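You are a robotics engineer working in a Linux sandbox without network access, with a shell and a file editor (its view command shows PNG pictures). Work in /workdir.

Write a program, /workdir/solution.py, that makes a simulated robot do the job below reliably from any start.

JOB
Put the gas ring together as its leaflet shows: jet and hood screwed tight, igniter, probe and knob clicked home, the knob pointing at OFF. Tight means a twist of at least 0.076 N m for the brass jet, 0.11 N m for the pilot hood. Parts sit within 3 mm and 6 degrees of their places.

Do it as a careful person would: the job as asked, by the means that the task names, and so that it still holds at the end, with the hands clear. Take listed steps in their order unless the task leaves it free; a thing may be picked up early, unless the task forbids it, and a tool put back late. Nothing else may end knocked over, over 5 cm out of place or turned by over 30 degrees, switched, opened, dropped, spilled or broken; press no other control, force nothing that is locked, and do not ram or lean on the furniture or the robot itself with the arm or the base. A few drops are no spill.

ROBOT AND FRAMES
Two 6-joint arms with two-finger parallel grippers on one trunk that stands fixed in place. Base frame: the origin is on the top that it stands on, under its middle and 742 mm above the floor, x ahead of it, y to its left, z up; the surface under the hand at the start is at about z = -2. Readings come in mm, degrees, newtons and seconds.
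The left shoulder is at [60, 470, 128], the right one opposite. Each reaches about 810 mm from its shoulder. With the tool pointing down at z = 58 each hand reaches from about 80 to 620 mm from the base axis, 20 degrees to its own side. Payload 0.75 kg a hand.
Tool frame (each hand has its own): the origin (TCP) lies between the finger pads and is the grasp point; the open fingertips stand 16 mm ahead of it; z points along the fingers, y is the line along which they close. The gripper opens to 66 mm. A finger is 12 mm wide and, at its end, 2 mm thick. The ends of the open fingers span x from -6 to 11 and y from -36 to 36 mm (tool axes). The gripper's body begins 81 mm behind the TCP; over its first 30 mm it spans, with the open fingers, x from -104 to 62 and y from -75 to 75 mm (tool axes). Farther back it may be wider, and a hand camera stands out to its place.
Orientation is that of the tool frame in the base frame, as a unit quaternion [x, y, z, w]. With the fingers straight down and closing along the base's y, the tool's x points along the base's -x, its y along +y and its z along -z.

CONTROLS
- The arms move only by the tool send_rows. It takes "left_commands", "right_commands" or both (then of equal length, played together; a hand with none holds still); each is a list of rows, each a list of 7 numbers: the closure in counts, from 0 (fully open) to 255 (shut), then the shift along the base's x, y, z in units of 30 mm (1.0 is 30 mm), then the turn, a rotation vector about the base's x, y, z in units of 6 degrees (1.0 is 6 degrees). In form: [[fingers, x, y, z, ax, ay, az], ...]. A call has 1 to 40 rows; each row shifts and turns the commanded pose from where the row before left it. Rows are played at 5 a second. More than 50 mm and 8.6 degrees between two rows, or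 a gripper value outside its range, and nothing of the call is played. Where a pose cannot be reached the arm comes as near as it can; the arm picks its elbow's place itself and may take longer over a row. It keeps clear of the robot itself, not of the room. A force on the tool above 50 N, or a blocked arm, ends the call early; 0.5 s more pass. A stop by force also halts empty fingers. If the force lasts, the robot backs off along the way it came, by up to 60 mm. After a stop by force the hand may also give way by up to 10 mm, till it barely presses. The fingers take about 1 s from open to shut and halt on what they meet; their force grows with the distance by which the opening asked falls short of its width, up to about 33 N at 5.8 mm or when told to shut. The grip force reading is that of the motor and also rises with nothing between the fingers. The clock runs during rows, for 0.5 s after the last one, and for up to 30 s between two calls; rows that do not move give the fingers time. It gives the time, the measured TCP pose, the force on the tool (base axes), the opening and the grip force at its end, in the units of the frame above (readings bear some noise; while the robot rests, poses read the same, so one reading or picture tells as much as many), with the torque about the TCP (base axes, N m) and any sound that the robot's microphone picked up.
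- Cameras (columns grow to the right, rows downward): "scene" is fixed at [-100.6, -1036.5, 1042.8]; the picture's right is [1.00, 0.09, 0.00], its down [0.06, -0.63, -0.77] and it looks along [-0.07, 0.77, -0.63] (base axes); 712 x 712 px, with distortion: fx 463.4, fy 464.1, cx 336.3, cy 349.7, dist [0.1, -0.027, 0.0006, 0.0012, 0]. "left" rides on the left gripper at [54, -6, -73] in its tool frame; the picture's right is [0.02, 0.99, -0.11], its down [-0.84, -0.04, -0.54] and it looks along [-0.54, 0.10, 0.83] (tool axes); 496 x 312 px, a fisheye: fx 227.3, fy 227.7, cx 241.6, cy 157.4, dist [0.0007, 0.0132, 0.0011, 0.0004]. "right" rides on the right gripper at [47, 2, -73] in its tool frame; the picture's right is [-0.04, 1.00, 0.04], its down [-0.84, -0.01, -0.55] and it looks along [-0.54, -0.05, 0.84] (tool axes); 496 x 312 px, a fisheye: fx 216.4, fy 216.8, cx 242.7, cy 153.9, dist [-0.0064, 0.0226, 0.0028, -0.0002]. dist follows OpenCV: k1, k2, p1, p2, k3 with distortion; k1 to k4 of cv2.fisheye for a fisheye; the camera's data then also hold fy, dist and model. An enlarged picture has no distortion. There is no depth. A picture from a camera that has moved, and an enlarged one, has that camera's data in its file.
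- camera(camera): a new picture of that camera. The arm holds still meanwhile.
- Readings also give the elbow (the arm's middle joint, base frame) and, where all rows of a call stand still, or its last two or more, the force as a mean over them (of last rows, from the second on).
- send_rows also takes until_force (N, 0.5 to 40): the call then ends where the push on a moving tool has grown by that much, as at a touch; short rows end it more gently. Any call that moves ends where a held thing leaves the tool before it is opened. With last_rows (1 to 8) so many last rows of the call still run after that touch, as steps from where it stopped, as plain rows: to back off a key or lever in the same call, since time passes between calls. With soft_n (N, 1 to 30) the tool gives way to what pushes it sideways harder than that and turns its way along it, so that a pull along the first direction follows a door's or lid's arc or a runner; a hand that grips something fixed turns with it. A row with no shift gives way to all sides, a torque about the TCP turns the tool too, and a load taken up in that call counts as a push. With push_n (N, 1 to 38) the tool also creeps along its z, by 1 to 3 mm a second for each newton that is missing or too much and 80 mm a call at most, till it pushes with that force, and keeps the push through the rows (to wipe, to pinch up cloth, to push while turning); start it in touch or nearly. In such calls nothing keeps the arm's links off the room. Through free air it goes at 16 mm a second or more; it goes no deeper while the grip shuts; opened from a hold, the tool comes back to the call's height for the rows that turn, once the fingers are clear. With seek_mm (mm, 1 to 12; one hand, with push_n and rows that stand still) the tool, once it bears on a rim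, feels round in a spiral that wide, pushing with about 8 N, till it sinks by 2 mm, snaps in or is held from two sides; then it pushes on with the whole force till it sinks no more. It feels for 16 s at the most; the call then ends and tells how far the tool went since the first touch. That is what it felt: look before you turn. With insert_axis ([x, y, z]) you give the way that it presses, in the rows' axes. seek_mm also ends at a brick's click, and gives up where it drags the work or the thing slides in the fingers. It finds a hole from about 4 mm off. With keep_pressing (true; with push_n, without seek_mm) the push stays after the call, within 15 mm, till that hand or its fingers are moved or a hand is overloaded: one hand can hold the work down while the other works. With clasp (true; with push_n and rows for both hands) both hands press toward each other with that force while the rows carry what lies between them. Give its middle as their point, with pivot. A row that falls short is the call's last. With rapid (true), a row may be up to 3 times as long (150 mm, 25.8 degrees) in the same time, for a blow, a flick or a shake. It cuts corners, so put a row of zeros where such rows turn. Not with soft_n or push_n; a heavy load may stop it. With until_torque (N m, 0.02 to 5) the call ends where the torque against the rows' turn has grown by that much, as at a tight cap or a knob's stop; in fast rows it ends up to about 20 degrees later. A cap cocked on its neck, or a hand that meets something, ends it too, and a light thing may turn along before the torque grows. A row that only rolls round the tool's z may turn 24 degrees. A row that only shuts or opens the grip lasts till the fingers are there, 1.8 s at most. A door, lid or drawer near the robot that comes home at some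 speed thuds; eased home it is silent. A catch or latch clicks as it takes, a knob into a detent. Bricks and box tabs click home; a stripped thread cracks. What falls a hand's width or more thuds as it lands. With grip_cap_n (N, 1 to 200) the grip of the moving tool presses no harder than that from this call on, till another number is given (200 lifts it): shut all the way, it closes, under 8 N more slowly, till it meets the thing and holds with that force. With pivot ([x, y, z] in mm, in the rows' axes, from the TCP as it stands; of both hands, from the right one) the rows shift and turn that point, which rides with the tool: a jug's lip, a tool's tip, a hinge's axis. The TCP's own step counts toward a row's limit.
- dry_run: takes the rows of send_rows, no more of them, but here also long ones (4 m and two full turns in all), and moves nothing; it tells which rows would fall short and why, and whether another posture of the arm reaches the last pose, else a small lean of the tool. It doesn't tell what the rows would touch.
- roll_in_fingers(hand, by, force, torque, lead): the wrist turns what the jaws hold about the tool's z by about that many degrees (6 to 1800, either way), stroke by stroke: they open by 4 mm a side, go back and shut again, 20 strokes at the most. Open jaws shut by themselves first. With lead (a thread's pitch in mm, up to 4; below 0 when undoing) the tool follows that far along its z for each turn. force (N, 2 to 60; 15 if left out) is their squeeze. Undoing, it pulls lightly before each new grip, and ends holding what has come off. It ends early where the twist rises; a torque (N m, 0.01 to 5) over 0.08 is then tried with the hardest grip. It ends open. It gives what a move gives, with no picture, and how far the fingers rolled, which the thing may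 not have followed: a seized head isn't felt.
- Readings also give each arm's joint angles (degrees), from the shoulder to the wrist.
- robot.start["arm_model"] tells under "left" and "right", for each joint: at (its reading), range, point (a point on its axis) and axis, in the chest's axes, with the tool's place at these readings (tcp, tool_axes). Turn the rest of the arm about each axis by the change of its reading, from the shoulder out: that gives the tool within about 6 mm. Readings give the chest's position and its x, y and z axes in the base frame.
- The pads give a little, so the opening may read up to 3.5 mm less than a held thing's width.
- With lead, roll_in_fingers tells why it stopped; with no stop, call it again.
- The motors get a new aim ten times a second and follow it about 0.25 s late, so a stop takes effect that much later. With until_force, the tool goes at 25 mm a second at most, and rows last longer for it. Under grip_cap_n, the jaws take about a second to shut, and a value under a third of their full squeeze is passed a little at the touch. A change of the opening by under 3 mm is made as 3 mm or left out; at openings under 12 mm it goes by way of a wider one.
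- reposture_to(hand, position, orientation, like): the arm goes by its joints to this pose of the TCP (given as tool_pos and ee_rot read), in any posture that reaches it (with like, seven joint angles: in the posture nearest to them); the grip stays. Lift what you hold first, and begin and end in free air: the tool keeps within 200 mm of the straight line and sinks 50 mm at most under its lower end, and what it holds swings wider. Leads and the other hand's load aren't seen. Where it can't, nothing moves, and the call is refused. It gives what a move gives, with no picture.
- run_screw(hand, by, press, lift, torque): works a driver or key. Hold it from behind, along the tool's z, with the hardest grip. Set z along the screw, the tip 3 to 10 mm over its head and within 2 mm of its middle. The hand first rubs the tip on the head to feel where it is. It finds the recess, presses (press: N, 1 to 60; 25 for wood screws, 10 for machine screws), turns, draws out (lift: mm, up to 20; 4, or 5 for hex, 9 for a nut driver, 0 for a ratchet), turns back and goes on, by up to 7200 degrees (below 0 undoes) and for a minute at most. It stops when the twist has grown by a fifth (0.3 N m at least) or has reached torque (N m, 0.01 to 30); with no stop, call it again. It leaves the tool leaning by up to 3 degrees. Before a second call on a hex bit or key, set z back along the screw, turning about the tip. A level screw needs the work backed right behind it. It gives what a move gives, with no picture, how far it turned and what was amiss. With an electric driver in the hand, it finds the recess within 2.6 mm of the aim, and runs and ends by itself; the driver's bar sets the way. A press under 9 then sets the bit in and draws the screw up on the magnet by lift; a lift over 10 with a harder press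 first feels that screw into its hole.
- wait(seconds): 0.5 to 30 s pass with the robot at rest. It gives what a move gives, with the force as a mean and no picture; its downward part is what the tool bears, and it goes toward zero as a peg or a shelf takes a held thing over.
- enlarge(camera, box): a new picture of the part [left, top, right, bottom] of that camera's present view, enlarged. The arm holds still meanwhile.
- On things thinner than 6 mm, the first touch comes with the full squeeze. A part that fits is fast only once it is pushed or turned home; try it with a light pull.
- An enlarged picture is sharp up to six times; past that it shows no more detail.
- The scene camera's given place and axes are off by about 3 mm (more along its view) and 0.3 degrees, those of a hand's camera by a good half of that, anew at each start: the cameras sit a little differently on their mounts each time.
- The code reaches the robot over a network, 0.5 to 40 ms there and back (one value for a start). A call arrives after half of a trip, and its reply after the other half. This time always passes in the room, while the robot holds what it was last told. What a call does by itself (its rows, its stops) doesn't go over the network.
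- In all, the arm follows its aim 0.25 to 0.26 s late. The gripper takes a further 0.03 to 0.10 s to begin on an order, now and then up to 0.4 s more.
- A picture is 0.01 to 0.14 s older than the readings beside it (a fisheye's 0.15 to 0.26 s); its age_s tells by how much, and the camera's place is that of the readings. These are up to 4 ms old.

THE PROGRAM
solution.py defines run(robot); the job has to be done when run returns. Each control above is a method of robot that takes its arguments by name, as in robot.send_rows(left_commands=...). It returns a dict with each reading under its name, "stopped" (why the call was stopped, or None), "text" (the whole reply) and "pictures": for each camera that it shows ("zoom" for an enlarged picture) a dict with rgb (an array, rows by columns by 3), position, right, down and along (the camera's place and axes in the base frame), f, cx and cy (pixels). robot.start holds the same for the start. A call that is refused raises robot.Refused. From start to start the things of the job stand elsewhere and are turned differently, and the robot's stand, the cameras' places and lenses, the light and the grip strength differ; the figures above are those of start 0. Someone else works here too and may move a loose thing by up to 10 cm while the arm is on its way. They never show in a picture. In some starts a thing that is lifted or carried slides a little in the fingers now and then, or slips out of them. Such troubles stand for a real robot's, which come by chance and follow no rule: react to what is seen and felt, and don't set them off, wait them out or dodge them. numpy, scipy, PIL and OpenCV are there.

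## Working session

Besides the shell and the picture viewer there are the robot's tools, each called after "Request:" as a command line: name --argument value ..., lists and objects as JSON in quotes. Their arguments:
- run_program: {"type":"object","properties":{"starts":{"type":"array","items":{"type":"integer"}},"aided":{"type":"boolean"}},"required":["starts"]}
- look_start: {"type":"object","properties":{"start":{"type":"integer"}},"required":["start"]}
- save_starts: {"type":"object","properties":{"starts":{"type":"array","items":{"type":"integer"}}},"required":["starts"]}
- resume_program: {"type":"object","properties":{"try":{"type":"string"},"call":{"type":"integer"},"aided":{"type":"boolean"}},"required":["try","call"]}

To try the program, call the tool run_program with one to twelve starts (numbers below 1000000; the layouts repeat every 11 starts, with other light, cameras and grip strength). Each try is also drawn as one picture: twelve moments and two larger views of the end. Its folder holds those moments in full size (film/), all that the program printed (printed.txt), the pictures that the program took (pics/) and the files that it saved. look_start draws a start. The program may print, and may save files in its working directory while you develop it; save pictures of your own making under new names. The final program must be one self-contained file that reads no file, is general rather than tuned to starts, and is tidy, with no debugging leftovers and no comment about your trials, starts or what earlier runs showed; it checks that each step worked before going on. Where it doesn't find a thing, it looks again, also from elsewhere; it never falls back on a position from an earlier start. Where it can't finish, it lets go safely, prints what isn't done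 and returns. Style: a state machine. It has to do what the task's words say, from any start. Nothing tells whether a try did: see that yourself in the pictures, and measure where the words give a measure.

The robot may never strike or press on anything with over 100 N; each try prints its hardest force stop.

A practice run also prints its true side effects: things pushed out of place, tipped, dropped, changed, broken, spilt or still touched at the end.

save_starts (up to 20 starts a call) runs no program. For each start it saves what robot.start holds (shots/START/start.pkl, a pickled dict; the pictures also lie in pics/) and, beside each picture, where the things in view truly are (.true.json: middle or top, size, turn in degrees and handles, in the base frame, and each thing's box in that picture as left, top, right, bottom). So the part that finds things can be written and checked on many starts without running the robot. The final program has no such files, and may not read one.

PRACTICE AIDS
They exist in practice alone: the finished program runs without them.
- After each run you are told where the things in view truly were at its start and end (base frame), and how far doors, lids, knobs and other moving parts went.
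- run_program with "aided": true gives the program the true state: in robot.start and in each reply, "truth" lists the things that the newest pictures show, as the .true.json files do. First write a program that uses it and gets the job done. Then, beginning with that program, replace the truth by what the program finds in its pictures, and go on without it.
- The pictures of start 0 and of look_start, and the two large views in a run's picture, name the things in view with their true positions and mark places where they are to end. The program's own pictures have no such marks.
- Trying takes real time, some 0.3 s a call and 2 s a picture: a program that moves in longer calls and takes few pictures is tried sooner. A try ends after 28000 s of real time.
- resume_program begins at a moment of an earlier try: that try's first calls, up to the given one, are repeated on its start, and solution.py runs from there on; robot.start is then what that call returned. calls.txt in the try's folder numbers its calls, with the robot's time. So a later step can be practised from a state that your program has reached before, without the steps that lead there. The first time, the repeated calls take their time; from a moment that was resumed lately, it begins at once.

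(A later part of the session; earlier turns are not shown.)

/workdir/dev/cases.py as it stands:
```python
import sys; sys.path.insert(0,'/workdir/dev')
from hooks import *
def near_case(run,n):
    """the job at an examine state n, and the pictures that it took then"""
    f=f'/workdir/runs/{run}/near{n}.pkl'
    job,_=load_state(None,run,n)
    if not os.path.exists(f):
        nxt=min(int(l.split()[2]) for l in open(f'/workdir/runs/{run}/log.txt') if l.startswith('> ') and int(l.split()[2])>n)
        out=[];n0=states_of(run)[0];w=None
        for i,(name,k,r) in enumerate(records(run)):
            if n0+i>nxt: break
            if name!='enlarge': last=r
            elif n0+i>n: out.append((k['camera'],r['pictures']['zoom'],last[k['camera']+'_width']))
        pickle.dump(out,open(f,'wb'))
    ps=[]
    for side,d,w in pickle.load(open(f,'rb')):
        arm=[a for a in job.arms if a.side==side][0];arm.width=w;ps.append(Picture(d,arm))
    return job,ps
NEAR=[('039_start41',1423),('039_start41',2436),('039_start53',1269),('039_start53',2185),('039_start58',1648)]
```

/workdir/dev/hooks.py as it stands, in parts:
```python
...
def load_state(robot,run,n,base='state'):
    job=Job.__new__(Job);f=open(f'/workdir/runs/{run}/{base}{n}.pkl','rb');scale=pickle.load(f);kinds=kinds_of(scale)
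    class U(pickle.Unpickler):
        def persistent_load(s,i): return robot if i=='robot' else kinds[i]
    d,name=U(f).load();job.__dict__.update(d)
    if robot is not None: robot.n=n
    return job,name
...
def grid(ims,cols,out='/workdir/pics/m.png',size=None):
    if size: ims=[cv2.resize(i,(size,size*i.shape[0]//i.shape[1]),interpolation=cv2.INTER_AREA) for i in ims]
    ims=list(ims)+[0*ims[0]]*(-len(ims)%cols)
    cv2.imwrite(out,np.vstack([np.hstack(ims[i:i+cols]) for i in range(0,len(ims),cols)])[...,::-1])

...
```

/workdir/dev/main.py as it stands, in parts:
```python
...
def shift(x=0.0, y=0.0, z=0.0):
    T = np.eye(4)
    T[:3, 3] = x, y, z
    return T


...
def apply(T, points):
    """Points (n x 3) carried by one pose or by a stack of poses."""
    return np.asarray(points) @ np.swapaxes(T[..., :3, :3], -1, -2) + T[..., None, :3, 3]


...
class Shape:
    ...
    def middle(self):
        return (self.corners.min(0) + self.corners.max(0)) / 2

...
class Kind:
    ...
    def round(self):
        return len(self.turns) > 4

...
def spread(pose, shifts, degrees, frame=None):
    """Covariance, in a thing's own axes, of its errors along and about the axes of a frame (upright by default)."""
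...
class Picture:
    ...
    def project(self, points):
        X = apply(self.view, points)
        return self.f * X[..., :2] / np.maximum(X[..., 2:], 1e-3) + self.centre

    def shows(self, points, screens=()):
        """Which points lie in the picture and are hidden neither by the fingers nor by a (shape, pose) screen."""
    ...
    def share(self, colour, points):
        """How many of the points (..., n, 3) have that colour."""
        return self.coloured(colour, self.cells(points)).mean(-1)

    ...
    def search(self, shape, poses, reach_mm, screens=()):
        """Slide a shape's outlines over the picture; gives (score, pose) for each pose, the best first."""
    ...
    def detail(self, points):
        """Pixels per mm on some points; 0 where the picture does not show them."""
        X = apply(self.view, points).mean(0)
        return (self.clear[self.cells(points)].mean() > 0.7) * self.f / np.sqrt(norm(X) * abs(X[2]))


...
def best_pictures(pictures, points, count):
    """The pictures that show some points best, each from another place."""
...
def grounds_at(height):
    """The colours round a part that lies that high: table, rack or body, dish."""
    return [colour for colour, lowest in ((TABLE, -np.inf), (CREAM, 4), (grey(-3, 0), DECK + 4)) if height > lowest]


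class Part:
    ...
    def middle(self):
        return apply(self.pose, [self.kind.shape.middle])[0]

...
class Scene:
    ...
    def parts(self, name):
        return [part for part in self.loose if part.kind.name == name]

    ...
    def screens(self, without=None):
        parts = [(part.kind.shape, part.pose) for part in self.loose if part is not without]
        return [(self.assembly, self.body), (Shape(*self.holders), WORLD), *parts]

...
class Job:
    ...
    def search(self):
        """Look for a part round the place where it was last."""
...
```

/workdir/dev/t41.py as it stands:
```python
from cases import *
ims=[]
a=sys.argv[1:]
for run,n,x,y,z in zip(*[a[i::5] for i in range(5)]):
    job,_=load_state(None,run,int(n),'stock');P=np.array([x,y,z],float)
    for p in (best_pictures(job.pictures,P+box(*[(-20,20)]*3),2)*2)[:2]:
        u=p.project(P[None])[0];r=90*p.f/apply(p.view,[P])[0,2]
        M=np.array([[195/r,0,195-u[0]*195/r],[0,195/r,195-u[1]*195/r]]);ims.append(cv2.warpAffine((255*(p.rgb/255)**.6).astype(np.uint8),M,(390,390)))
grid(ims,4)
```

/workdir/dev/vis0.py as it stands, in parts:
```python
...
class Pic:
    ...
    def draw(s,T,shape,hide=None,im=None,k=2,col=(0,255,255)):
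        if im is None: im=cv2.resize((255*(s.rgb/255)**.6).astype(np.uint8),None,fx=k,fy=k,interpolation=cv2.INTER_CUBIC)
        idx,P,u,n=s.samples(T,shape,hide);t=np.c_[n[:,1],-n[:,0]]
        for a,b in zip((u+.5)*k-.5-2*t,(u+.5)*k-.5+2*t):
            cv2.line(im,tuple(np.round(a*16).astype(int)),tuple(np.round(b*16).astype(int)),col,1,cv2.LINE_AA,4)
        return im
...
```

Request:
run_program --starts '[64,65,66,67,68,69,70,71,72,73]'

```text
start 64: the program ran to its end; ended at 1824 s after 1750 calls; force stops 0; side effects: none; picture: runs/042_start64/film.png
truly, at the start (base frame, mm): gas ring body middle [241.0, 151.0, 23.0], turned -175.0 degrees; air collar middle [183.0, 349.0, 15.0], turned -82.0 degrees; burner dish middle [327.0, 363.0, 7.0], turned 17.0 degrees; burner cross middle [486.0, 438.0, 18.0], turned 111.0 degrees; burner head middle [594.0, 433.0, 5.0], turned -86.0 degrees; burner head middle [195.0, -152.0, 5.0], turned 118.0 degrees; burner head middle [460.0, 332.0, 5.0], turned 81.0 degrees; burner head middle [345.0, -34.0, 5.0], turned -95.0 degrees; pan support middle [305.0, -130.0, 48.0], turned -87.0 degrees; pan support middle [353.0, -127.0, 48.0], turned -87.0 degrees; pan support middle [401.0, -124.0, 48.0], turned -87.0 degrees; pan support middle [449.0, -122.0, 48.0], turned -87.0 degrees; brass jet middle [164.0, -11.0, 3.0], turned 1.0 degrees; pilot hood middle [433.0, 153.0, 3.0], turned 126.0 degrees; spark igniter middle [405.0, -202.0, 31.0], turned 88.0 degrees; flame probe middle [352.0, -185.0, 31.0], turned 29.0 degrees
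truly, at the end (base frame, mm): gas ring body middle [242.0, 149.0, 23.0], turned -175.0 degrees; air collar middle [274.0, 160.0, 53.0], turned -87.0 degrees; burner dish middle [274.0, 161.0, 40.0], turned -7.0 degrees; burner cross middle [274.0, 160.0, 84.0], turned 95.0 degrees; burner head middle [236.0, 157.0, 93.0], turned -95.0 degrees; burner head middle [278.0, 121.0, 93.0], turned -18.0 degrees; burner head middle [271.0, 199.0, 93.0], turned -10.0 degrees; burner head middle [314.0, 164.0, 93.0], turned -44.0 degrees; pan support middle [213.0, 211.0, 72.0], turned 140.0 degrees; pan support middle [326.0, 220.0, 72.0], turned 50.0 degrees; pan support middle [335.0, 109.0, 72.0], turned -40.0 degrees; pan support middle [223.0, 99.0, 72.0], turned -130.0 degrees; brass jet middle [274.0, 160.0, 51.0], turned 127.0 degrees; pilot hood middle [274.0, 160.0, 106.0], turned 5.0 degrees; spark igniter middle [295.0, 184.0, 63.0], turned -42.0 degrees; flame probe middle [250.0, 181.0, 64.0], turned 19.0 degrees
> finish 1749 1812.5 2782
The gas ring is assembled.

start 65: the program ran to its end; ended at 1748 s after 1721 calls; force stops 0; side effects: none; picture: runs/042_start65/film.png
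truly, at the start (base frame, mm): gas ring body middle [307.0, 137.0, 27.0], turned -83.0 degrees; air collar middle [419.0, 510.0, 18.0], turned -154.0 degrees; burner dish middle [269.0, 420.0, 10.0], turned -20.0 degrees; burner cross middle [438.0, 369.0, 21.0], turned -70.0 degrees; burner head middle [395.0, 447.0, 8.0], turned -82.0 degrees; burner head middle [473.0, 270.0, 8.0], turned -102.0 degrees; burner head middle [461.0, 190.0, 8.0], turned -112.0 degrees; burner head middle [505.0, 115.0, 8.0], turned -103.0 degrees; pan support middle [352.0, -82.0, 53.0], turned -88.0 degrees; pan support middle [402.0, -81.0, 53.0], turned -88.0 degrees; pan support middle [451.0, -79.0, 53.0], turned -88.0 degrees; pan support middle [501.0, -77.0, 53.0], turned -88.0 degrees; brass jet middle [122.0, 42.0, 6.0], turned 51.0 degrees; pilot hood middle [179.0, -296.0, 6.0], turned 77.0 degrees; spark igniter middle [452.0, -155.0, 35.0], turned -48.0 degrees; flame probe middle [382.0, -146.0, 35.0], turned -131.0 degrees
truly, at the end (base frame, mm): gas ring body middle [307.0, 139.0, 27.0], turned -83.0 degrees; air collar middle [294.0, 172.0, 58.0], turned 7.0 degrees; burner dish middle [293.0, 173.0, 44.0], turned -24.0 degrees; burner cross middle [294.0, 173.0, 91.0], turned -83.0 degrees; burner head middle [299.0, 132.0, 99.0], turned -165.0 degrees; burner head middle [289.0, 213.0, 99.0], turned -95.0 degrees; burner head middle [254.0, 168.0, 99.0], turned -166.0 degrees; burner head middle [334.0, 178.0, 99.0], turned -89.0 degrees; pan support middle [359.0, 122.0, 78.0], turned -38.0 degrees; pan support middle [243.0, 106.0, 78.0], turned -128.0 degrees; pan support middle [228.0, 223.0, 78.0], turned 142.0 degrees; pan support middle [345.0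, 239.0, 78.0], turned 52.0 degrees; brass jet middle [294.0, 173.0, 56.0], turned 128.0 degrees; pilot hood middle [294.0, 173.0, 113.0], turned -17.0 degrees; spark igniter middle [268.0, 193.0, 69.0], turned -86.0 degrees; flame probe middle [274.0, 146.0, 69.0], turned -148.0 degrees
> finish 1720 1736.5 2734
The gas ring is assembled.

start 66: the program ran to its end; ended at 1859 s after 1767 calls; force stops 0; side effects: none; picture: runs/042_start66/film.png
truly, at the start (base frame, mm): gas ring body middle [251.0, 175.0, 25.0], turned -174.0 degrees; air collar middle [467.0, 501.0, 17.0], turned -120.0 degrees; burner dish middle [293.0, 439.0, 10.0], turned 9.0 degrees; burner cross middle [438.0, 374.0, 20.0], turned -86.0 degrees; burner head middle [425.0, 232.0, 7.0], turned 129.0 degrees; burner head middle [564.0, 435.0, 7.0], turned 26.0 degrees; burner head middle [127.0, -34.0, 7.0], turned -96.0 degrees; burner head middle [445.0, 92.0, 7.0], turned -91.0 degrees; pan support middle [343.0, -123.0, 49.0], turned -74.0 degrees; pan support middle [388.0, -110.0, 49.0], turned -74.0 degrees; pan support middle [433.0, -97.0, 49.0], turned -74.0 degrees; pan support middle [477.0, -85.0, 49.0], turned -74.0 degrees; brass jet middle [214.0, -37.0, 6.0], turned 117.0 degrees; pilot hood middle [456.0, 181.0, 5.0], turned -119.0 degrees; spark igniter middle [401.0, -210.0, 33.0], turned -13.0 degrees; flame probe middle [464.0, -195.0, 33.0], turned -4.0 degrees
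truly, at the end (base frame, mm): gas ring body middle [250.0, 175.0, 25.0], turned -174.0 degrees; air collar middle [282.0, 186.0, 54.0], turned -83.0 degrees; burner dish middle [282.0, 186.0, 41.0], turned 0.0 degrees; burner cross middle [282.0, 186.0, 85.0], turned -84.0 degrees; burner head middle [244.0, 182.0, 93.0], turned 146.0 degrees; burner head middle [286.0, 149.0, 93.0], turned -180.0 degrees; burner head middle [320.0, 191.0, 93.0], turned -111.0 degrees; burner head middle [278.0, 224.0, 93.0], turned -180.0 degrees; pan support middle [221.0, 235.0, 73.0], turned 141.0 degrees; pan support middle [331.0, 248.0, 74.0], turned 51.0 degrees; pan support middle [342.0, 138.0, 73.0], turned -39.0 degrees; pan support middle [232.0, 125.0, 74.0], turned -129.0 degrees; brass jet middle [282.0, 187.0, 52.0], turned -133.0 degrees; pilot hood middle [282.0, 186.0, 106.0], turned 72.0 degrees; spark igniter middle [301.0, 211.0, 65.0], turned -142.0 degrees; flame probe middle [258.0, 206.0, 65.0], turned -13.0 degrees
> finish 1766 1847.9 2810
The gas ring is assembled.

start 67: the program ran to its end; ended at 1862 s after 1818 calls; force stops 0; side effects: none; picture: runs/042_start67/film.png
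truly, at the start (base frame, mm): gas ring body middle [115.0, 240.0, 20.0], turned 8.0 degrees; air collar middle [411.0, 597.0, 11.0], turned 152.0 degrees; burner dish middle [226.0, 563.0, 3.0], turned 110.0 degrees; burner cross middle [517.0, 574.0, 14.0], turned -82.0 degrees; burner head middle [442.0, 387.0, 1.0], turned 19.0 degrees; burner head middle [338.0, 244.0, 1.0], turned 8.0 degrees; burner head middle [256.0, -25.0, 1.0], turned -100.0 degrees; burner head middle [361.0, 310.0, 1.0], turned 82.0 degrees; pan support middle [333.0, 1.0, 45.0], turned -90.0 degrees; pan support middle [382.0, 1.0, 45.0], turned -90.0 degrees; pan support middle [431.0, 2.0, 45.0], turned -90.0 degrees; pan support middle [480.0, 2.0, 45.0], turned -90.0 degrees; brass jet middle [112.0, 16.0, -1.0], turned -18.0 degrees; pilot hood middle [389.0, 406.0, -1.0], turned -10.0 degrees; spark igniter middle [368.0, -85.0, 30.0], turned -90.0 degrees; flame probe middle [446.0, -85.0, 30.0], turned -90.0 degrees
truly, at the end (base frame, mm): gas ring body middle [115.0, 239.0, 20.0], turned 8.0 degrees; air collar middle [82.0, 225.0, 51.0], turned -173.0 degrees; burner dish middle [82.0, 225.0, 37.0], turned 17.0 degrees; burner cross middle [82.0, 225.0, 83.0], turned -171.0 degrees; burner head middle [42.0, 219.0, 91.0], turned -96.0 degrees; burner head middle [75.0, 265.0, 91.0], turned -63.0 degrees; burner head middle [121.0, 231.0, 91.0], turned -41.0 degrees; burner head middle [88.0, 186.0, 91.0], turned 3.0 degrees; pan support middle [131.0, 291.0, 70.0], turned 53.0 degrees; pan support middle [16.0, 274.0, 70.0], turned 143.0 degrees; pan support middle [33.0, 160.0, 70.0], turned -127.0 degrees; pan support middle [147.0, 176.0, 70.0], turned -37.0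 degrees; pilot hood middle [82.0, 225.0, 105.0], turned -100.0 degrees; spark igniter middle [62.0, 199.0, 61.0], turned -38.0 degrees; flame probe middle [107.0, 206.0, 63.0], turned -113.0 degrees; gas knob middle [218.0, 225.0, 40.0], turned 8.0 degrees
> finish 1817 1849.9 2847
The gas ring is assembled.

start 68: the program ran to its end; ended at 1757 s after 1679 calls; force stops 0; side effects: none; picture: runs/042_start68/film.png
truly, at the start (base frame, mm): gas ring body middle [246.0, 96.0, 18.0], turned 87.0 degrees; air collar middle [240.0, 343.0, 9.0], turned 47.0 degrees; burner dish middle [302.0, 493.0, 2.0], turned 61.0 degrees; burner cross middle [506.0, 434.0, 12.0], turned 135.0 degrees; burner head middle [407.0, 153.0, -1.0], turned -64.0 degrees; burner head middle [432.0, 267.0, -1.0], turned 100.0 degrees; burner head middle [490.0, 278.0, -1.0], turned -155.0 degrees; burner head middle [494.0, 178.0, -1.0], turned -50.0 degrees; pan support middle [331.0, -142.0, 42.0], turned -90.0 degrees; pan support middle [378.0, -142.0, 42.0], turned -90.0 degrees; pan support middle [425.0, -141.0, 42.0], turned -90.0 degrees; pan support middle [472.0, -141.0, 42.0], turned -90.0 degrees; brass jet middle [204.0, -133.0, -2.0], turned 15.0 degrees; pilot hood middle [86.0, 33.0, -3.0], turned -137.0 degrees; spark igniter middle [364.0, -224.0, 27.0], turned -90.0 degrees; flame probe middle [443.0, -198.0, 25.0], turned 78.0 degrees
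truly, at the end (base frame, mm): gas ring body middle [246.0, 96.0, 18.0], turned 87.0 degrees; air collar middle [252.0, 63.0, 47.0], turned -5.0 degrees; burner dish middle [252.0, 62.0, 34.0], turned -15.0 degrees; burner cross middle [252.0, 63.0, 78.0], turned -94.0 degrees; burner head middle [255.0, 102.0, 86.0], turned 51.0 degrees; burner head middle [250.0, 24.0, 86.0], turned -7.0 degrees; burner head middle [291.0, 61.0, 86.0], turned -21.0 degrees; burner head middle [214.0, 65.0, 86.0], turned -83.0 degrees; pan support middle [304.0, 5.0, 66.0], turned -48.0 degrees; pan support middle [193.0, 11.0, 66.0], turned -138.0 degrees; pan support middle [199.0, 122.0, 66.0], turned 132.0 degrees; pan support middle [311.0, 115.0, 66.0], turned 42.0 degrees; brass jet middle [252.0, 63.0, 45.0], turned -22.0 degrees; pilot hood middle [252.0, 63.0, 99.0], turned 10.0 degrees; spark igniter middle [273.0, 40.0, 57.0], turned -25.0 degrees; flame probe middle [275.0, 84.0, 57.0], turned 45.0 degrees
> finish 1678 1744.9 2762
The gas ring is assembled.

start 69: the program ran to its end; ended at 2368 s after 2121 calls; force stops 0; side effects: ring finger2 is still touched; picture: runs/042_start69/film.png
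truly, at the start (base frame, mm): gas ring body middle [217.0, 177.0, 23.0], turned 84.0 degrees; air collar middle [483.0, 529.0, 14.0], turned 162.0 degrees; burner dish middle [254.0, 463.0, 6.0], turned 70.0 degrees; burner cross middle [447.0, 420.0, 17.0], turned -104.0 degrees; burner head middle [416.0, 243.0, 4.0], turned 58.0 degrees; burner head middle [112.0, -73.0, 4.0], turned 59.0 degrees; burner head middle [473.0, 53.0, 4.0], turned 10.0 degrees; burner head middle [428.0, 325.0, 4.0], turned -95.0 degrees; pan support middle [291.0, -116.0, 47.0], turned 21.0 degrees; pan support middle [338.0, -86.0, 47.0], turned -80.0 degrees; pan support middle [385.0, -77.0, 47.0], turned -80.0 degrees; pan support middle [433.0, -69.0, 47.0], turned -80.0 degrees; brass jet middle [179.0, -31.0, 2.0], turned 47.0 degrees; pilot hood middle [375.0, 167.0, 2.0], turned 68.0 degrees; spark igniter middle [331.0, -157.0, 30.0], turned 19.0 degrees; flame probe middle [414.0, -158.0, 32.0], turned -80.0 degrees
truly, at the end (base frame, mm): gas ring body middle [217.0, 177.0, 23.0], turned 84.0 degrees; air collar middle [222.0, 142.0, 52.0], turned 82.0 degrees; burner dish middle [222.0, 142.0, 39.0], turned 49.0 degrees; burner cross middle [222.0, 142.0, 84.0], turned 174.0 degrees; burner head middle [261.0, 138.0, 92.0], turned -127.0 degrees; burner head middle [226.0, 181.0, 92.0], turned -7.0 degrees; burner head middle [183.0, 146.0, 92.0], turned 1.0 degrees; burner head middle [218.0, 103.0, 92.0], turned 153.0 degrees; pan support middle [288.0, -117.0, 46.0], turned 18.0 degrees; pan support middle [337.0, -87.0, 47.0], turned -82.0 degrees; pan support middle [384.0, -80.0, 75.0], turned -82.0 degrees; pan support middle [171.0, 205.0, 72.0], turned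 129.0 degrees; pilot hood middle [222.0, 142.0, 105.0], turned 22.0 degrees; gas knob middle [472.0, 164.0, 6.0], turned -69.0 degrees; parts rack middle [365.0, -116.0, 9.0], turned -82.0 degrees; brick clamp middle [484.0, -292.0, 8.0], turned -72.0 degrees

-

start 70: the program ran to its end; ended at 2043 s after 1934 calls; force stops 0; side effects: none; picture: runs/042_start70/film.png
truly, at the start (base frame, mm): gas ring body middle [224.0, 129.0, 22.0], turned 169.0 degrees; air collar middle [520.0, 469.0, 14.0], turned -158.0 degrees; burner dish middle [256.0, 448.0, 6.0], turned 19.0 degrees; burner cross middle [426.0, 399.0, 17.0], turned -88.0 degrees; burner head middle [161.0, -172.0, 4.0], turned -19.0 degrees; burner head middle [438.0, 230.0, 4.0], turned -98.0 degrees; burner head middle [455.0, 162.0, 4.0], turned -74.0 degrees; burner head middle [466.0, 64.0, 4.0], turned -97.0 degrees; pan support middle [276.0, -94.0, 47.0], turned -101.0 degrees; pan support middle [323.0, -103.0, 47.0], turned -101.0 degrees; pan support middle [370.0, -113.0, 47.0], turned -101.0 degrees; pan support middle [418.0, -122.0, 47.0], turned -101.0 degrees; brass jet middle [166.0, -84.0, 2.0], turned -79.0 degrees; pilot hood middle [451.0, 304.0, 2.0], turned -42.0 degrees; spark igniter middle [292.0, -184.0, 32.0], turned -101.0 degrees; flame probe middle [368.0, -199.0, 32.0], turned -101.0 degrees
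truly, at the end (base frame, mm): gas ring body middle [221.0, 129.0, 22.0], turned 168.0 degrees; air collar middle [256.0, 130.0, 52.0], turned -11.0 degrees; burner dish middle [257.0, 130.0, 39.0], turned 0.0 degrees; burner cross middle [256.0, 130.0, 84.0], turned 169.0 degrees; burner head middle [295.0, 122.0, 92.0], turned -135.0 degrees; burner head middle [264.0, 169.0, 92.0], turned 105.0 degrees; burner head middle [218.0, 138.0, 92.0], turned -107.0 degrees; burner head middle [249.0, 91.0, 92.0], turned -58.0 degrees; pan support middle [324.0, 174.0, 72.0], turned 33.0 degrees; pan support middle [212.0, 197.0, 72.0], turned 123.0 degrees; pan support middle [301.0, 62.0, 72.0], turned -56.0 degrees; pan support middle [189.0, 86.0, 72.0], turned -147.0 degrees; brass jet middle [256.0, 130.0, 50.0], turned 93.0 degrees; pilot hood middle [256.0, 130.0, 106.0], turned -126.0 degrees; spark igniter middle [283.0, 147.0, 63.0], turned 123.0 degrees; flame probe middle [239.0, 157.0, 63.0], turned -128.0 degrees
> finish 1933 2032.2 3234
The gas ring is assembled.

start 71: the program ran to its end; ended at 1935 s after 1931 calls; force stops 0; side effects: none; picture: runs/042_start71/film.png
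truly, at the start (base frame, mm): gas ring body middle [327.0, 125.0, 22.0], turned -85.0 degrees; air collar middle [437.0, 369.0, 14.0], turned 107.0 degrees; burner dish middle [234.0, 389.0, 6.0], turned -106.0 degrees; burner cross middle [545.0, 429.0, 17.0], turned 164.0 degrees; burner head middle [486.0, 235.0, 4.0], turned -164.0 degrees; burner head middle [143.0, -88.0, 4.0], turned 148.0 degrees; burner head middle [476.0, 78.0, 4.0], turned -73.0 degrees; burner head middle [226.0, -138.0, 4.0], turned -145.0 degrees; pan support middle [329.0, -121.0, 46.0], turned -97.0 degrees; pan support middle [375.0, -127.0, 46.0], turned -97.0 degrees; pan support middle [421.0, -133.0, 46.0], turned -97.0 degrees; pan support middle [466.0, -139.0, 46.0], turned -97.0 degrees; brass jet middle [184.0, 91.0, 3.0], turned 22.0 degrees; pilot hood middle [137.0, 1.0, 2.0], turned 98.0 degrees; spark igniter middle [350.0, -206.0, 31.0], turned -97.0 degrees; flame probe middle [419.0, -189.0, 29.0], turned 46.0 degrees
truly, at the end (base frame, mm): gas ring body middle [327.0, 125.0, 22.0], turned -85.0 degrees; air collar middle [317.0, 156.0, 51.0], turned -85.0 degrees; burner dish middle [317.0, 156.0, 38.0], turned -94.0 degrees; burner cross middle [317.0, 156.0, 81.0], turned -85.0 degrees; burner head middle [321.0, 118.0, 89.0], turned 81.0 degrees; burner head middle [280.0, 152.0, 89.0], turned 156.0 degrees; burner head middle [314.0, 193.0, 89.0], turned -94.0 degrees; burner head middle [355.0, 159.0, 89.0], turned 59.0 degrees; pan support middle [366.0, 215.0, 69.0], turned 50.0 degrees; pan support middle [375.0, 107.0, 69.0], turned -40.0 degrees; pan support middle [257.0, 205.0, 69.0], turned 140.0 degrees; pan support middle [267.0, 97.0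, 69.0], turned -130.0 degrees; brass jet middle [316.0, 156.0, 49.0], turned 70.0 degrees; pilot hood middle [317.0, 156.0, 102.0], turned 45.0 degrees; spark igniter middle [293.0, 176.0, 61.0], turned -139.0 degrees; flame probe middle [297.0, 133.0, 61.0], turned -7.0 degrees
> finish 1930 1924.0 2909
The gas ring is assembled.

start 72: the program ran to its end; ended at 1780 s after 1709 calls; force stops 0; side effects: none; picture: runs/042_start72/film.png
truly, at the start (base frame, mm): gas ring body middle [318.0, 59.0, 26.0], turned -103.0 degrees; air collar middle [522.0, 411.0, 17.0], turned 34.0 degrees; burner dish middle [316.0, 347.0, 10.0], turned 170.0 degrees; burner cross middle [467.0, 280.0, 20.0], turned -96.0 degrees; burner head middle [499.0, 195.0, 7.0], turned 74.0 degrees; burner head middle [514.0, 146.0, 7.0], turned -84.0 degrees; burner head middle [503.0, -34.0, 7.0], turned 2.0 degrees; burner head middle [518.0, 36.0, 7.0], turned -76.0 degrees; pan support middle [302.0, -182.0, 50.0], turned -93.0 degrees; pan support middle [349.0, -185.0, 50.0], turned -93.0 degrees; pan support middle [396.0, -187.0, 50.0], turned -93.0 degrees; pan support middle [443.0, -189.0, 50.0], turned -93.0 degrees; brass jet middle [137.0, -43.0, 6.0], turned 33.0 degrees; pilot hood middle [212.0, -187.0, 5.0], turned 120.0 degrees; spark igniter middle [331.0, -267.0, 35.0], turned -93.0 degrees; flame probe middle [406.0, -271.0, 35.0], turned -93.0 degrees
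truly, at the end (base frame, mm): gas ring body middle [327.0, 57.0, 26.0], turned -106.0 degrees; air collar middle [328.0, 92.0, 55.0], turned 164.0 degrees; burner dish middle [327.0, 92.0, 42.0], turned 155.0 degrees; burner cross middle [328.0, 92.0, 86.0], turned -107.0 degrees; burner head middle [290.0, 103.0, 94.0], turned 162.0 degrees; burner head middle [316.0, 55.0, 94.0], turned 148.0 degrees; burner head middle [365.0, 81.0, 94.0], turned -90.0 degrees; burner head middle [338.0, 129.0, 94.0], turned -143.0 degrees; pan support middle [397.0, 129.0, 74.0], turned 29.0 degrees; pan support middle [259.0, 53.0, 74.0], turned -151.0 degrees; pan support middle [367.0, 22.0, 74.0], turned -61.0 degrees; pan support middle [289.0, 161.0, 75.0], turned 119.0 degrees; brass jet middle [328.0, 91.0, 53.0], turned -176.0 degrees; pilot hood middle [328.0, 92.0, 107.0], turned -4.0 degrees; spark igniter middle [313.0, 119.0, 65.0], turned -79.0 degrees; flame probe middle [301.0, 76.0, 66.0], turned -132.0 degrees
> finish 1708 1769.1 2902
The gas ring is assembled.

start 73: the program ran to its end; ended at 2426 s after 2220 calls; force stops 0; side effects: none; picture: runs/042_start73/film.png
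truly, at the start (base frame, mm): gas ring body middle [232.0, 142.0, 24.0], turned -96.0 degrees; air collar middle [414.0, 455.0, 15.0], turned 95.0 degrees; burner dish middle [248.0, 400.0, 7.0], turned -80.0 degrees; burner cross middle [479.0, 385.0, 18.0], turned -97.0 degrees; burner head middle [437.0, 203.0, 5.0], turned -101.0 degrees; burner head middle [479.0, 168.0, 5.0], turned -51.0 degrees; burner head middle [457.0, 58.0, 5.0], turned -75.0 degrees; pan support middle [295.0, -139.0, 48.0], turned -92.0 degrees; pan support middle [343.0, -141.0, 48.0], turned -92.0 degrees; pan support middle [391.0, -143.0, 48.0], turned -92.0 degrees; pan support middle [439.0, -145.0, 48.0], turned -92.0 degrees; brass jet middle [201.0, -187.0, 3.0], turned 173.0 degrees; pilot hood middle [491.0, -225.0, 3.0], turned 93.0 degrees; spark igniter middle [325.0, -225.0, 33.0], turned -92.0 degrees; flame probe middle [423.0, -215.0, 31.0], turned -34.0 degrees; gas knob middle [445.0, -20.0, 7.0], turned -92.0 degrees
truly, at the end (base frame, mm): gas ring body middle [231.0, 143.0, 24.0], turned -96.0 degrees; air collar middle [227.0, 177.0, 53.0], turned -98.0 degrees; burner dish middle [227.0, 176.0, 40.0], turned -87.0 degrees; burner cross middle [227.0, 177.0, 85.0], turned 174.0 degrees; burner head middle [188.0, 181.0, 93.0], turned -38.0 degrees; burner head middle [222.0, 138.0, 93.0], turned 6.0 degrees; burner head middle [231.0, 216.0, 93.0], turned -93.0 degrees; burner head middle [266.0, 173.0, 93.0], turned -66.0 degrees; pan support middle [176.0, 239.0, 73.0], turned 129.0 degrees; pan support middle [165.0, 127.0, 73.0], turned -141.0 degrees; pan support middle [277.0, 115.0, 73.0], turned -51.0 degrees; pan support middle [289.0, 228.0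, 73.0], turned 39.0 degrees; brass jet middle [227.0, 177.0, 52.0], turned -9.0 degrees; pilot hood middle [227.0, 177.0, 107.0], turned 1.0 degrees; spark igniter middle [206.0, 202.0, 64.0], turned -149.0 degrees; flame probe middle [202.0, 157.0, 64.0], turned -75.0 degrees
> finish 2219 2411.6 3489
The gas ring is assembled.
```

```bash
cd /workdir; python3 tools/ev.py runs/042_start* 2>&1 | cut -c1-200 | head -5; cat tools/ev.py; grep -n "^> \|PLAN" runs/042_start69/log.txt | awk '/PLAN support/{f=1} f' | cut -c1-120 | head -120
```

```text
== runs/042_start64
Traceback (most recent call last):
  File "/workdir/tools/ev.py", line 4, in <module>
    for l in open(f'/workdir/runs/{r}/log.txt'):
             ~~~~^^^^^^^^^^^^^^^^^^^^^^^^^^^^^^
import sys,re
for r in sys.argv[1:]:
    print('==',r);last='';name='';tries=0
    for l in open(f'/workdir/runs/{r}/log.txt'):
        l=re.sub(r' +',' ',l.rstrip())
        if l.startswith('> '):
            last=l.split()[2]
            if l.split()[1] in('search','recover','survey','repair','examine_'): print(l.split()[1],last,end='; ')
            if l.split()[1]=='seat': tries=0
        elif l.startswith('PLAN'):
            w=l.split();print(('\n'+w[1]+':' if w[1]!=name else ''),f'{w[5]}{w[4]}>{w[7][:2]}{w[8][0]}/{w[10]}',end=' ');name=w[1]
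        elif l.startswith(' SEAT'):
            tries+=1
            if tries>1: print(f'try{tries}@{last}',end=' ')
        elif l.startswith(' CHECK'): print('ok',end=' ')
        elif 'out of reach' in l: print('R:'+re.search(r'\(row \d+: (.{0,28})',l)[1][-9:],end=' ')
        elif re.match(r'[a-z_]+: |DROP|SKIP| settled|Traceback|\w+Error',l) or re.match(r' \[\d+ ',l) and "['heard: snap']" not in l: print('{'+l.strip()[:90]+'}',end=' ')
    print()
821:PLAN support 11 cost 7.0 R to 12 False lean 2 [433.24 -86.64   1.98] [137.96  80.69  27.55]
822:> approach 1919 2160.2 6717
825:> take 1927 2181.0 6729
828:> lift 1945 2194.3 6741
831:> carry 1971 2213.0 6764
833:> seat 1976 2225.1 6777
841:> release 1999 2243.8 6810
842:> plan 2005 2251.3 6823
843:PLAN support 11 cost 0.0 L to 11 True lean 0 [137.96  80.62  27.55] [153.2  224.78  27.55]
844:> approach 2005 2251.3 6824
847:> take 2013 2265.9 6834
850:> lift 2022 2272.3 6843
853:> carry 2040 2285.6 6870
855:> seat 2045 2297.4 6919
863:> fasten 2073 2319.2 6950
864:> release 2073 2319.2 6950
865:> check 2080 2326.5 6961
870:> plan 2083 2327.5 6964
871:PLAN support 14 cost 7.0 R to 12 False lean 2 [389.07 -90.93   1.36] [138.33  80.8   27.7 ]
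872:> approach 2083 2327.5 6967
875:> take 2091 2346.6 6978
878:> lift 2102 2354.4 6985
881:> carry 2121 2368.1 7002
```

```bash
cd /workdir; python3 tools/ev.py 042_start69 | cut -c1-600; grep "^> " runs/042_start69/log.txt | awk '{if (NR>1 && $5-t>60) print p, "took", $5-t; t=$5; p=$0}'; python3 tools/ev.py 042_start{64,65,66,67,68,70,71,72,73} | grep "==\|{\|try\|search\|recover" | cut -c1-420
```

```text
== 042_start69
survey 0; survey 165; 
jet: L0.4>0T/1  L0.9>0T/2  L0.9>0T/2  L0.8>0T/1 ok survey 517; {settled igniter 0.19 [601.28 -10.24 25.28] [-0.09 0.95 0.3 ] 18.6} {settled igniter 0.36 [555.35 290.19 24.9 ] [-0.09 -0.39 0.92] 3.7} {settled igniter 0.27 [628.96 145.71 19.22] [0.23 0.18 0.96] -2.7} {settled igniter 0.31 [198.11 288.83 12.29] [ 0.01 0.81 -0.59] 0.4} {settled igniter 0.41 [553.11 108.04 28.64] [0.14 0.16 0.98] 6.4} survey 808; {settled igniter 0.21 [621.09 207.84 8.6 ] [0.25 0.96 0.08] 6.1} {settled igniter 0.23 [642.37 42.72 26.02] [ 0.25 -0.18 0.95] 4.2} {settled igniter 0.37 [543.03 6.26 22.88] [ 0.24 -0.02 0
igniter: R3.1>1T/20 ok 
probe: R6.4>NoF/0  L0.4>2T/0 ok 
collar: L1.5>3T/1 ok 
dish: L0.0>4T/0 ok 
cross: L0.4>5T/1 ok 
head: L1.5>9T/0 ok  L0.4>6T/0 ok  L0.4>8T/1 ok  L1.4>7T/10 ok 
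hood: L1.9>10T/1  L0.8>10T/1  L0.8>10T/0  L0.8>10T/1  L0.8>10T/0 ok 
support: R7.0>12F/2  L0.0>11T/0 ok  R7.0>12F/2 
> survey 0 0.0 0 took 81
> calibrate 104 65.8 81 took 102
> take_stock 165 168.7 183 took 673
> survey 165 168.7 856 took 81
> take_stock 263 258.9 937 took 90
> survey 517 559.5 1323 took 63
> take_stock 668 692.1 1469 took 149
> take_stock 691 740.6 1652 took 265
> take_stock 738 816.7 1975 took 481
> take_stock 762 873.4 2503 took 410
> take_stock 785 920.2 2943 took 249
> take_stock 808 971.3 3226 took 267
> survey 808 971.3 3493 took 71
> take_stock 905 1060.5 3564 took 309
> take_stock 929 1115.8 3907 took 317
> take_stock 952 1162.3 4256 took 331
> take_stock 975 1210.2 4617 took 338
> take_stock 998 1260.6 4986 took 347
> take_stock 1020 1305.9 5364 took 345
> survey 1020 1305.9 5709 took 83
> fasten 1849 2098.2 6583 took 62
== 042_start64
knob: L2.9>15T/10  L2.5>15T/10 ok {inspect: a support is not in its seat} 
== 042_start65
== 042_start66
== 042_start67
dish: L0.0>4T/0 {carry: the dish has left the fingers} recover 670; search 672; survey 696; {settled dish 0.7 [ 85.55 212.82 41.52] [0.01 0.06 1. ] 33.8}  L0.2>4T/4 ok 
support: L4.1>11T/10 ok  L3.7>12T/12  L3.2>12T/12 ok  L8.0>13T/22  L5.6>13T/21 ok  L12.1>14T/32 search 1626;  L11.3>14T/32 ok 
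== 042_start68
== 042_start70
support: R6.7>11F/11 search 1323;  R6.9>11F/10  L0.0>14T/0 ok  L5.7>13T/22 ok  R3.9>12T/8 ok  R1.4>11T/9 ok 
== 042_start71
collar: L1.5>3T/1 try2@576 ok 
hood: L3.0>10T/1 try2@1013  L3.4>10T/1  L3.0>10T/1  L0.8>10T/0  L0.8>10T/1 ok 
support: R7.8>14F/6  L0.0>12T/0 ok  R8.1>14F/8  L0.0>13T/0 ok  R10.8>11T/38 try2@1613 ok  R1.7>14T/9 {lift: the support has jammed in its socket}  R3.8>14T/7 ok 
== 042_start72
collar: L3.0>3T/1 try2@506 ok 
hood: R9.0>NoF/1  L3.0>10T/0  L0.8>10T/0  L0.8>10T/1  L0.8>10T/0 {[1103 send_rows] ['stopped in row 2 (left hand): the held thing left the tool; the command} {fasten: the left arm was stopped: stopped in row 2 (left hand): the held thing left the to} recover 1103;  L0.8>10T/1 recover 1113;  L3.3>10T/1 ok 
== 042_start73
support: R9.4>14F/10  L0.0>13T/0 ok  R9.5>14F/11  L0.0>12T/0 ok  R8.8>11T/50  R8.3>11T/36 search 1566; {settled support 0.34 [321.22 92.42 4.64] [ 0.72 -0.04 0.69] -11.5} {settled support 0.32 [322.98 101.23 22.6 ] [-1. -0.02 -0.05] -3.5} {settled support 0.31 [325.35 126.33 21.26] [-1. 0.03 -0.05] -4.8} {settled support 0.29 [326.27 121.35 22.43] [-0.99 0.07 -0.13] -6.6} {settled support 0.39 [ 396.12 -212. 80.44] [
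```

```bash
cd /workdir; grep -n "found\|review ign\|^> survey\|^> take_stock\|calibrated" runs/042_start69/log.txt | cut -c1-130 | sed 's/#[0-9#]*//' | head -70; cd dev; python3 t41.py 042_start69 165 335 -165 30 042_start69 263 335 -165 30
```

```text
2:> survey 0 0.0 0
5:   calibrated [1.03 0.64] [0.74 0.75 0.74 0.74 0.76 0.73 0.74 0.3  0.74 0.73 0.75 0.75 0.74 0.73 0.72 0.74]
6:   calibrated [1.02 0.66] [0.74 0.75 0.74 0.74 0.76 0.73 0.76 0.74 0.74 0.73 0.75 0.75 0.74 0.73 0.72 0.74] [217.56 145.61  -5.3
7:> take_stock 165 168.7 183
8:   found dish 0.73 [245.65 465.14   6.36] [-0. -0.  1.] False
9:   found cross 0.6 [440.   423.97  18.45] [ 0.01 -0.01  1.  ] False
10:   found collar 0.71 [476.23 532.94  14.1 ] [ 0.01 -0.02  1.  ] False
11:   found support 0.66 [429.93 -64.17  45.78] [ 0.04 -0.01  1.  ] False
12:   found support 0.64 [ 288.6  -111.03   45.51] [ 0.03 -0.    1.  ] False
13:   found support 0.62 [335.05 -80.19  47.8 ] [-0.01 -0.    1.  ] False
14:   found knob 0.79 [467.54 169.44   5.08] [-0. -0.  1.] False
15:   found probe 0.7 [ 412.99 -154.03   30.44] [0. 0. 1.] False
16:   found igniter 0.6 [ 329.11 -152.43   30.78] [0. 0. 1.] False
17:   found head 0.72 [410.19 246.93   3.25] [-0.  0.  1.] False
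18:   found head 0.67 [469.51  58.03   3.48] [0.   0.01 1.  ] False
19:   found head 0.65 [421.26 328.9    3.84] [ 0.01 -0.01  1.  ] False
20:   found head 0.63 [109.2  -71.1    3.62] [ 0.01 -0.    1.  ] False
21:   found hood 0.71 [369.39 171.42   1.9 ] [-0.01 -0.    1.  ] False
22:   found jet 0.69 [176.32 -27.39   2.15] [0.01 0.01 1.  ] False
24:> survey 165 168.7 856
25:> take_stock 263 258.9 937
34:   review igniter 0.6 [0.35 0.54 0.51]
41:   found support 0.65 [383.77 -70.45  45.94] [-0.    0.04  1.  ] False
51:   review igniter 0.53 [0.32 0.57]
59:> take_stock 287 306.3 1058
75:   found igniter 0.47 [ 328.31 -152.97   31.11] [-0.01  0.01  1.  ] False
92:   review igniter 0.47 [0.31 0.55]
178:> survey 517 559.5 1323
179:> take_stock 620 621.2 1386
194:   found igniter 0.55 [ 328.73 -153.12   31.06] [-0. -0.  1.] False
210:   review igniter 0.55 [0.54 0.5  0.56]
226:   review igniter 0.55 [0.43 0.45]
227:> take_stock 668 692.1 1469
242:   found igniter 0.53 [608.79 -20.05   8.39] [0.   1.   0.02] True
245:> take_stock 691 740.6 1652
260:   found igniter 0.46 [555.82 294.29  29.6 ] [0.01 0.02 1.  ] True
278:> take_stock 738 816.7 1975
293:   found igniter 0.43 [637.6  149.23  29.96] [0. 0. 1.] True
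296:> take_stock 762 873.4 2503
311:   found igniter 0.42 [197.49 295.08  41.17] [-0.  1.  0.] True
314:> take_stock 785 920.2 2943
329:   found igniter 0.38 [550.37 106.89  29.98] [-0.    0.01  1.  ] True
332:> take_stock 808 971.3 3226
347:   found igniter 0.36 [624.03 218.57  29.43] [0.01 0.01 1.  ] True
350:> survey 808 971.3 3493
351:> take_stock 905 1060.5 3564
366:   found igniter 0.38 [622.49 217.16  29.77] [-0. -0.  1.] True
369:> take_stock 929 1115.8 3907
384:   found igniter 0.36 [659.43  47.78   7.37] [ 0.    1.   -0.01] True
387:> take_stock 952 1162.3 4256
402:   found igniter 0.37 [535.39  10.9   30.11] [-0.   -0.01  1.  ] True
405:> take_stock 975 1210.2 4617
420:   found igniter 0.38 [588.33  28.65   7.17] [-0.    1.   -0.01] True
423:> take_stock 998 1260.6 4986
438:   found igniter 0.34 [277.69 278.48  54.73] [-0.01 -0.01  1.  ] True
441:> take_stock 1020 1305.9 5364
458:> survey 1020 1305.9 5709
459:> take_stock 1129 1400.3 5792
474:   found igniter 0.6 [ 329.15 -152.96   31.22] [ 0. -0.  1.] False
```

View /workdir/pics/m.png

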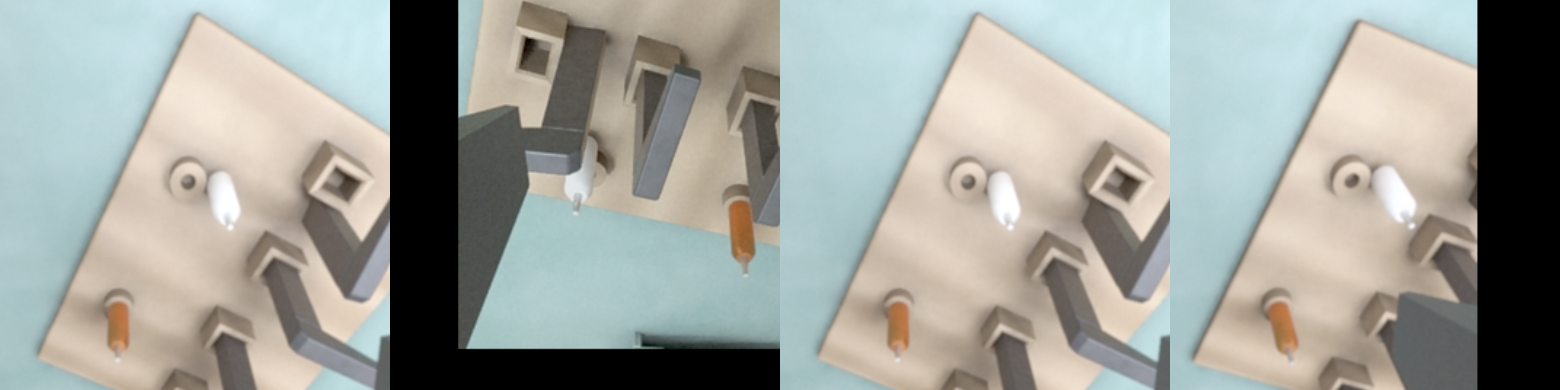

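```bash
cd /workdir/dev; cat > t50.py <<'E'
from cases import *
ims=[]
for n in (263,287,668):
    job,_=load_state(None,'042_start69',n,'stock');sc=job.scene;k=sc.kinds['igniter'];ps=job.pictures
    pose=shift(329,-152.8,30.9-k.shape.middle[2]);print(n,len(ps),pose[2,3]-sc.table)
    for p in (best_pictures(ps,apply(pose,k.shape.corners),4)*2)[:4]:
        start = p.search(k.shape, [pose], 5, sc.screens())[0][1]
        scr=sc.screens((sc.parts('igniter')+[None])[0])
        start = p.search(k.shape, [pose], 5, scr)[0][1]
        fit = p.fit(k.shape, pose, spread(pose, (5, 5, 0.5), (0.5, 0.5, 5)), start, scr, 6)
        halo = p.halo(apply(fit.pose, k.shape.corners))
        print('  ',round(p.detail(apply(pose,k.shape.corners)),1),round(fit.score,2),fit.samples,p.shows(apply(pose,k.core),scr).mean().round(2),p.share(k.colour, apply(fit.pose, k.core)).round(2),[p.share(c,halo).round(2) for c in grounds_at(8)])
        P=apply(pose,[k.shape.middle])[0];u=p.project(P[None])[0];r=40*p.f/apply(p.view,[P])[0,2]
        M=np.array([[170/r,0,170-u[0]*170/r],[0,170/r,170-u[1]*170/r]]);ims.append(cv2.warpAffine(draw(p,k.shape,fit.pose,scr,p.rgb.copy(),(255,0,0)),M,(340,340)))
grid(ims,4)
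E
python3 t50.py; cd ..; grep -h "review" runs/03[89]*/log.txt runs/042*/log.txt | sed 's/#[0-9#]*//' | python3 -c "
import sys,re
for l in sys.stdin:
    s=sorted(map(float,re.search(r'\[(.*)\]',l)[1].split()))
    if len(s)>1 and sum(s[-2:])/2<.5: print(l.strip(),end='; ')"
```

```text
263 148 8.858906442044887
   1.8 0.37 43 0.79 0.79 [np.float64(0.0), np.float64(0.57)]
   1.5 0.55 82 1.0 1.0 [np.float64(0.0), np.float64(1.0)]
   1.5 0.58 51 1.0 1.0 [np.float64(0.0), np.float64(0.57)]
   1.5 0.54 80 1.0 1.0 [np.float64(0.0), np.float64(0.86)]
287 163 8.858906442044887
   4.2 0.34 71 1.0 1.0 [np.float64(0.0), np.float64(1.0)]
   4.2 0.61 79 1.0 0.71 [np.float64(0.0), np.float64(0.57)]
   4.2 0.45 44 0.0 0.0 [np.float64(0.43), np.float64(0.36)]
   4.2 0.34 71 1.0 1.0 [np.float64(0.0), np.float64(1.0)]
668 98 8.664185877486666
   4.2 0.41 77 1.0 1.0 [np.float64(0.0), np.float64(1.0)]
   4.2 0.58 50 0.29 0.07 [np.float64(0.43), np.float64(0.29)]
   4.2 0.56 76 1.0 0.5 [np.float64(0.36), np.float64(0.43)]
   4.2 0.41 77 1.0 1.0 [np.float64(0.0), np.float64(1.0)]
review support 0.69 [0.32 0.59]; review igniter 0.53 [0.32 0.57]; review igniter 0.47 [0.31 0.55]; review igniter 0.55 [0.43 0.45]; review support 0.48 [0.39 0.15 0.4 ]; 
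```

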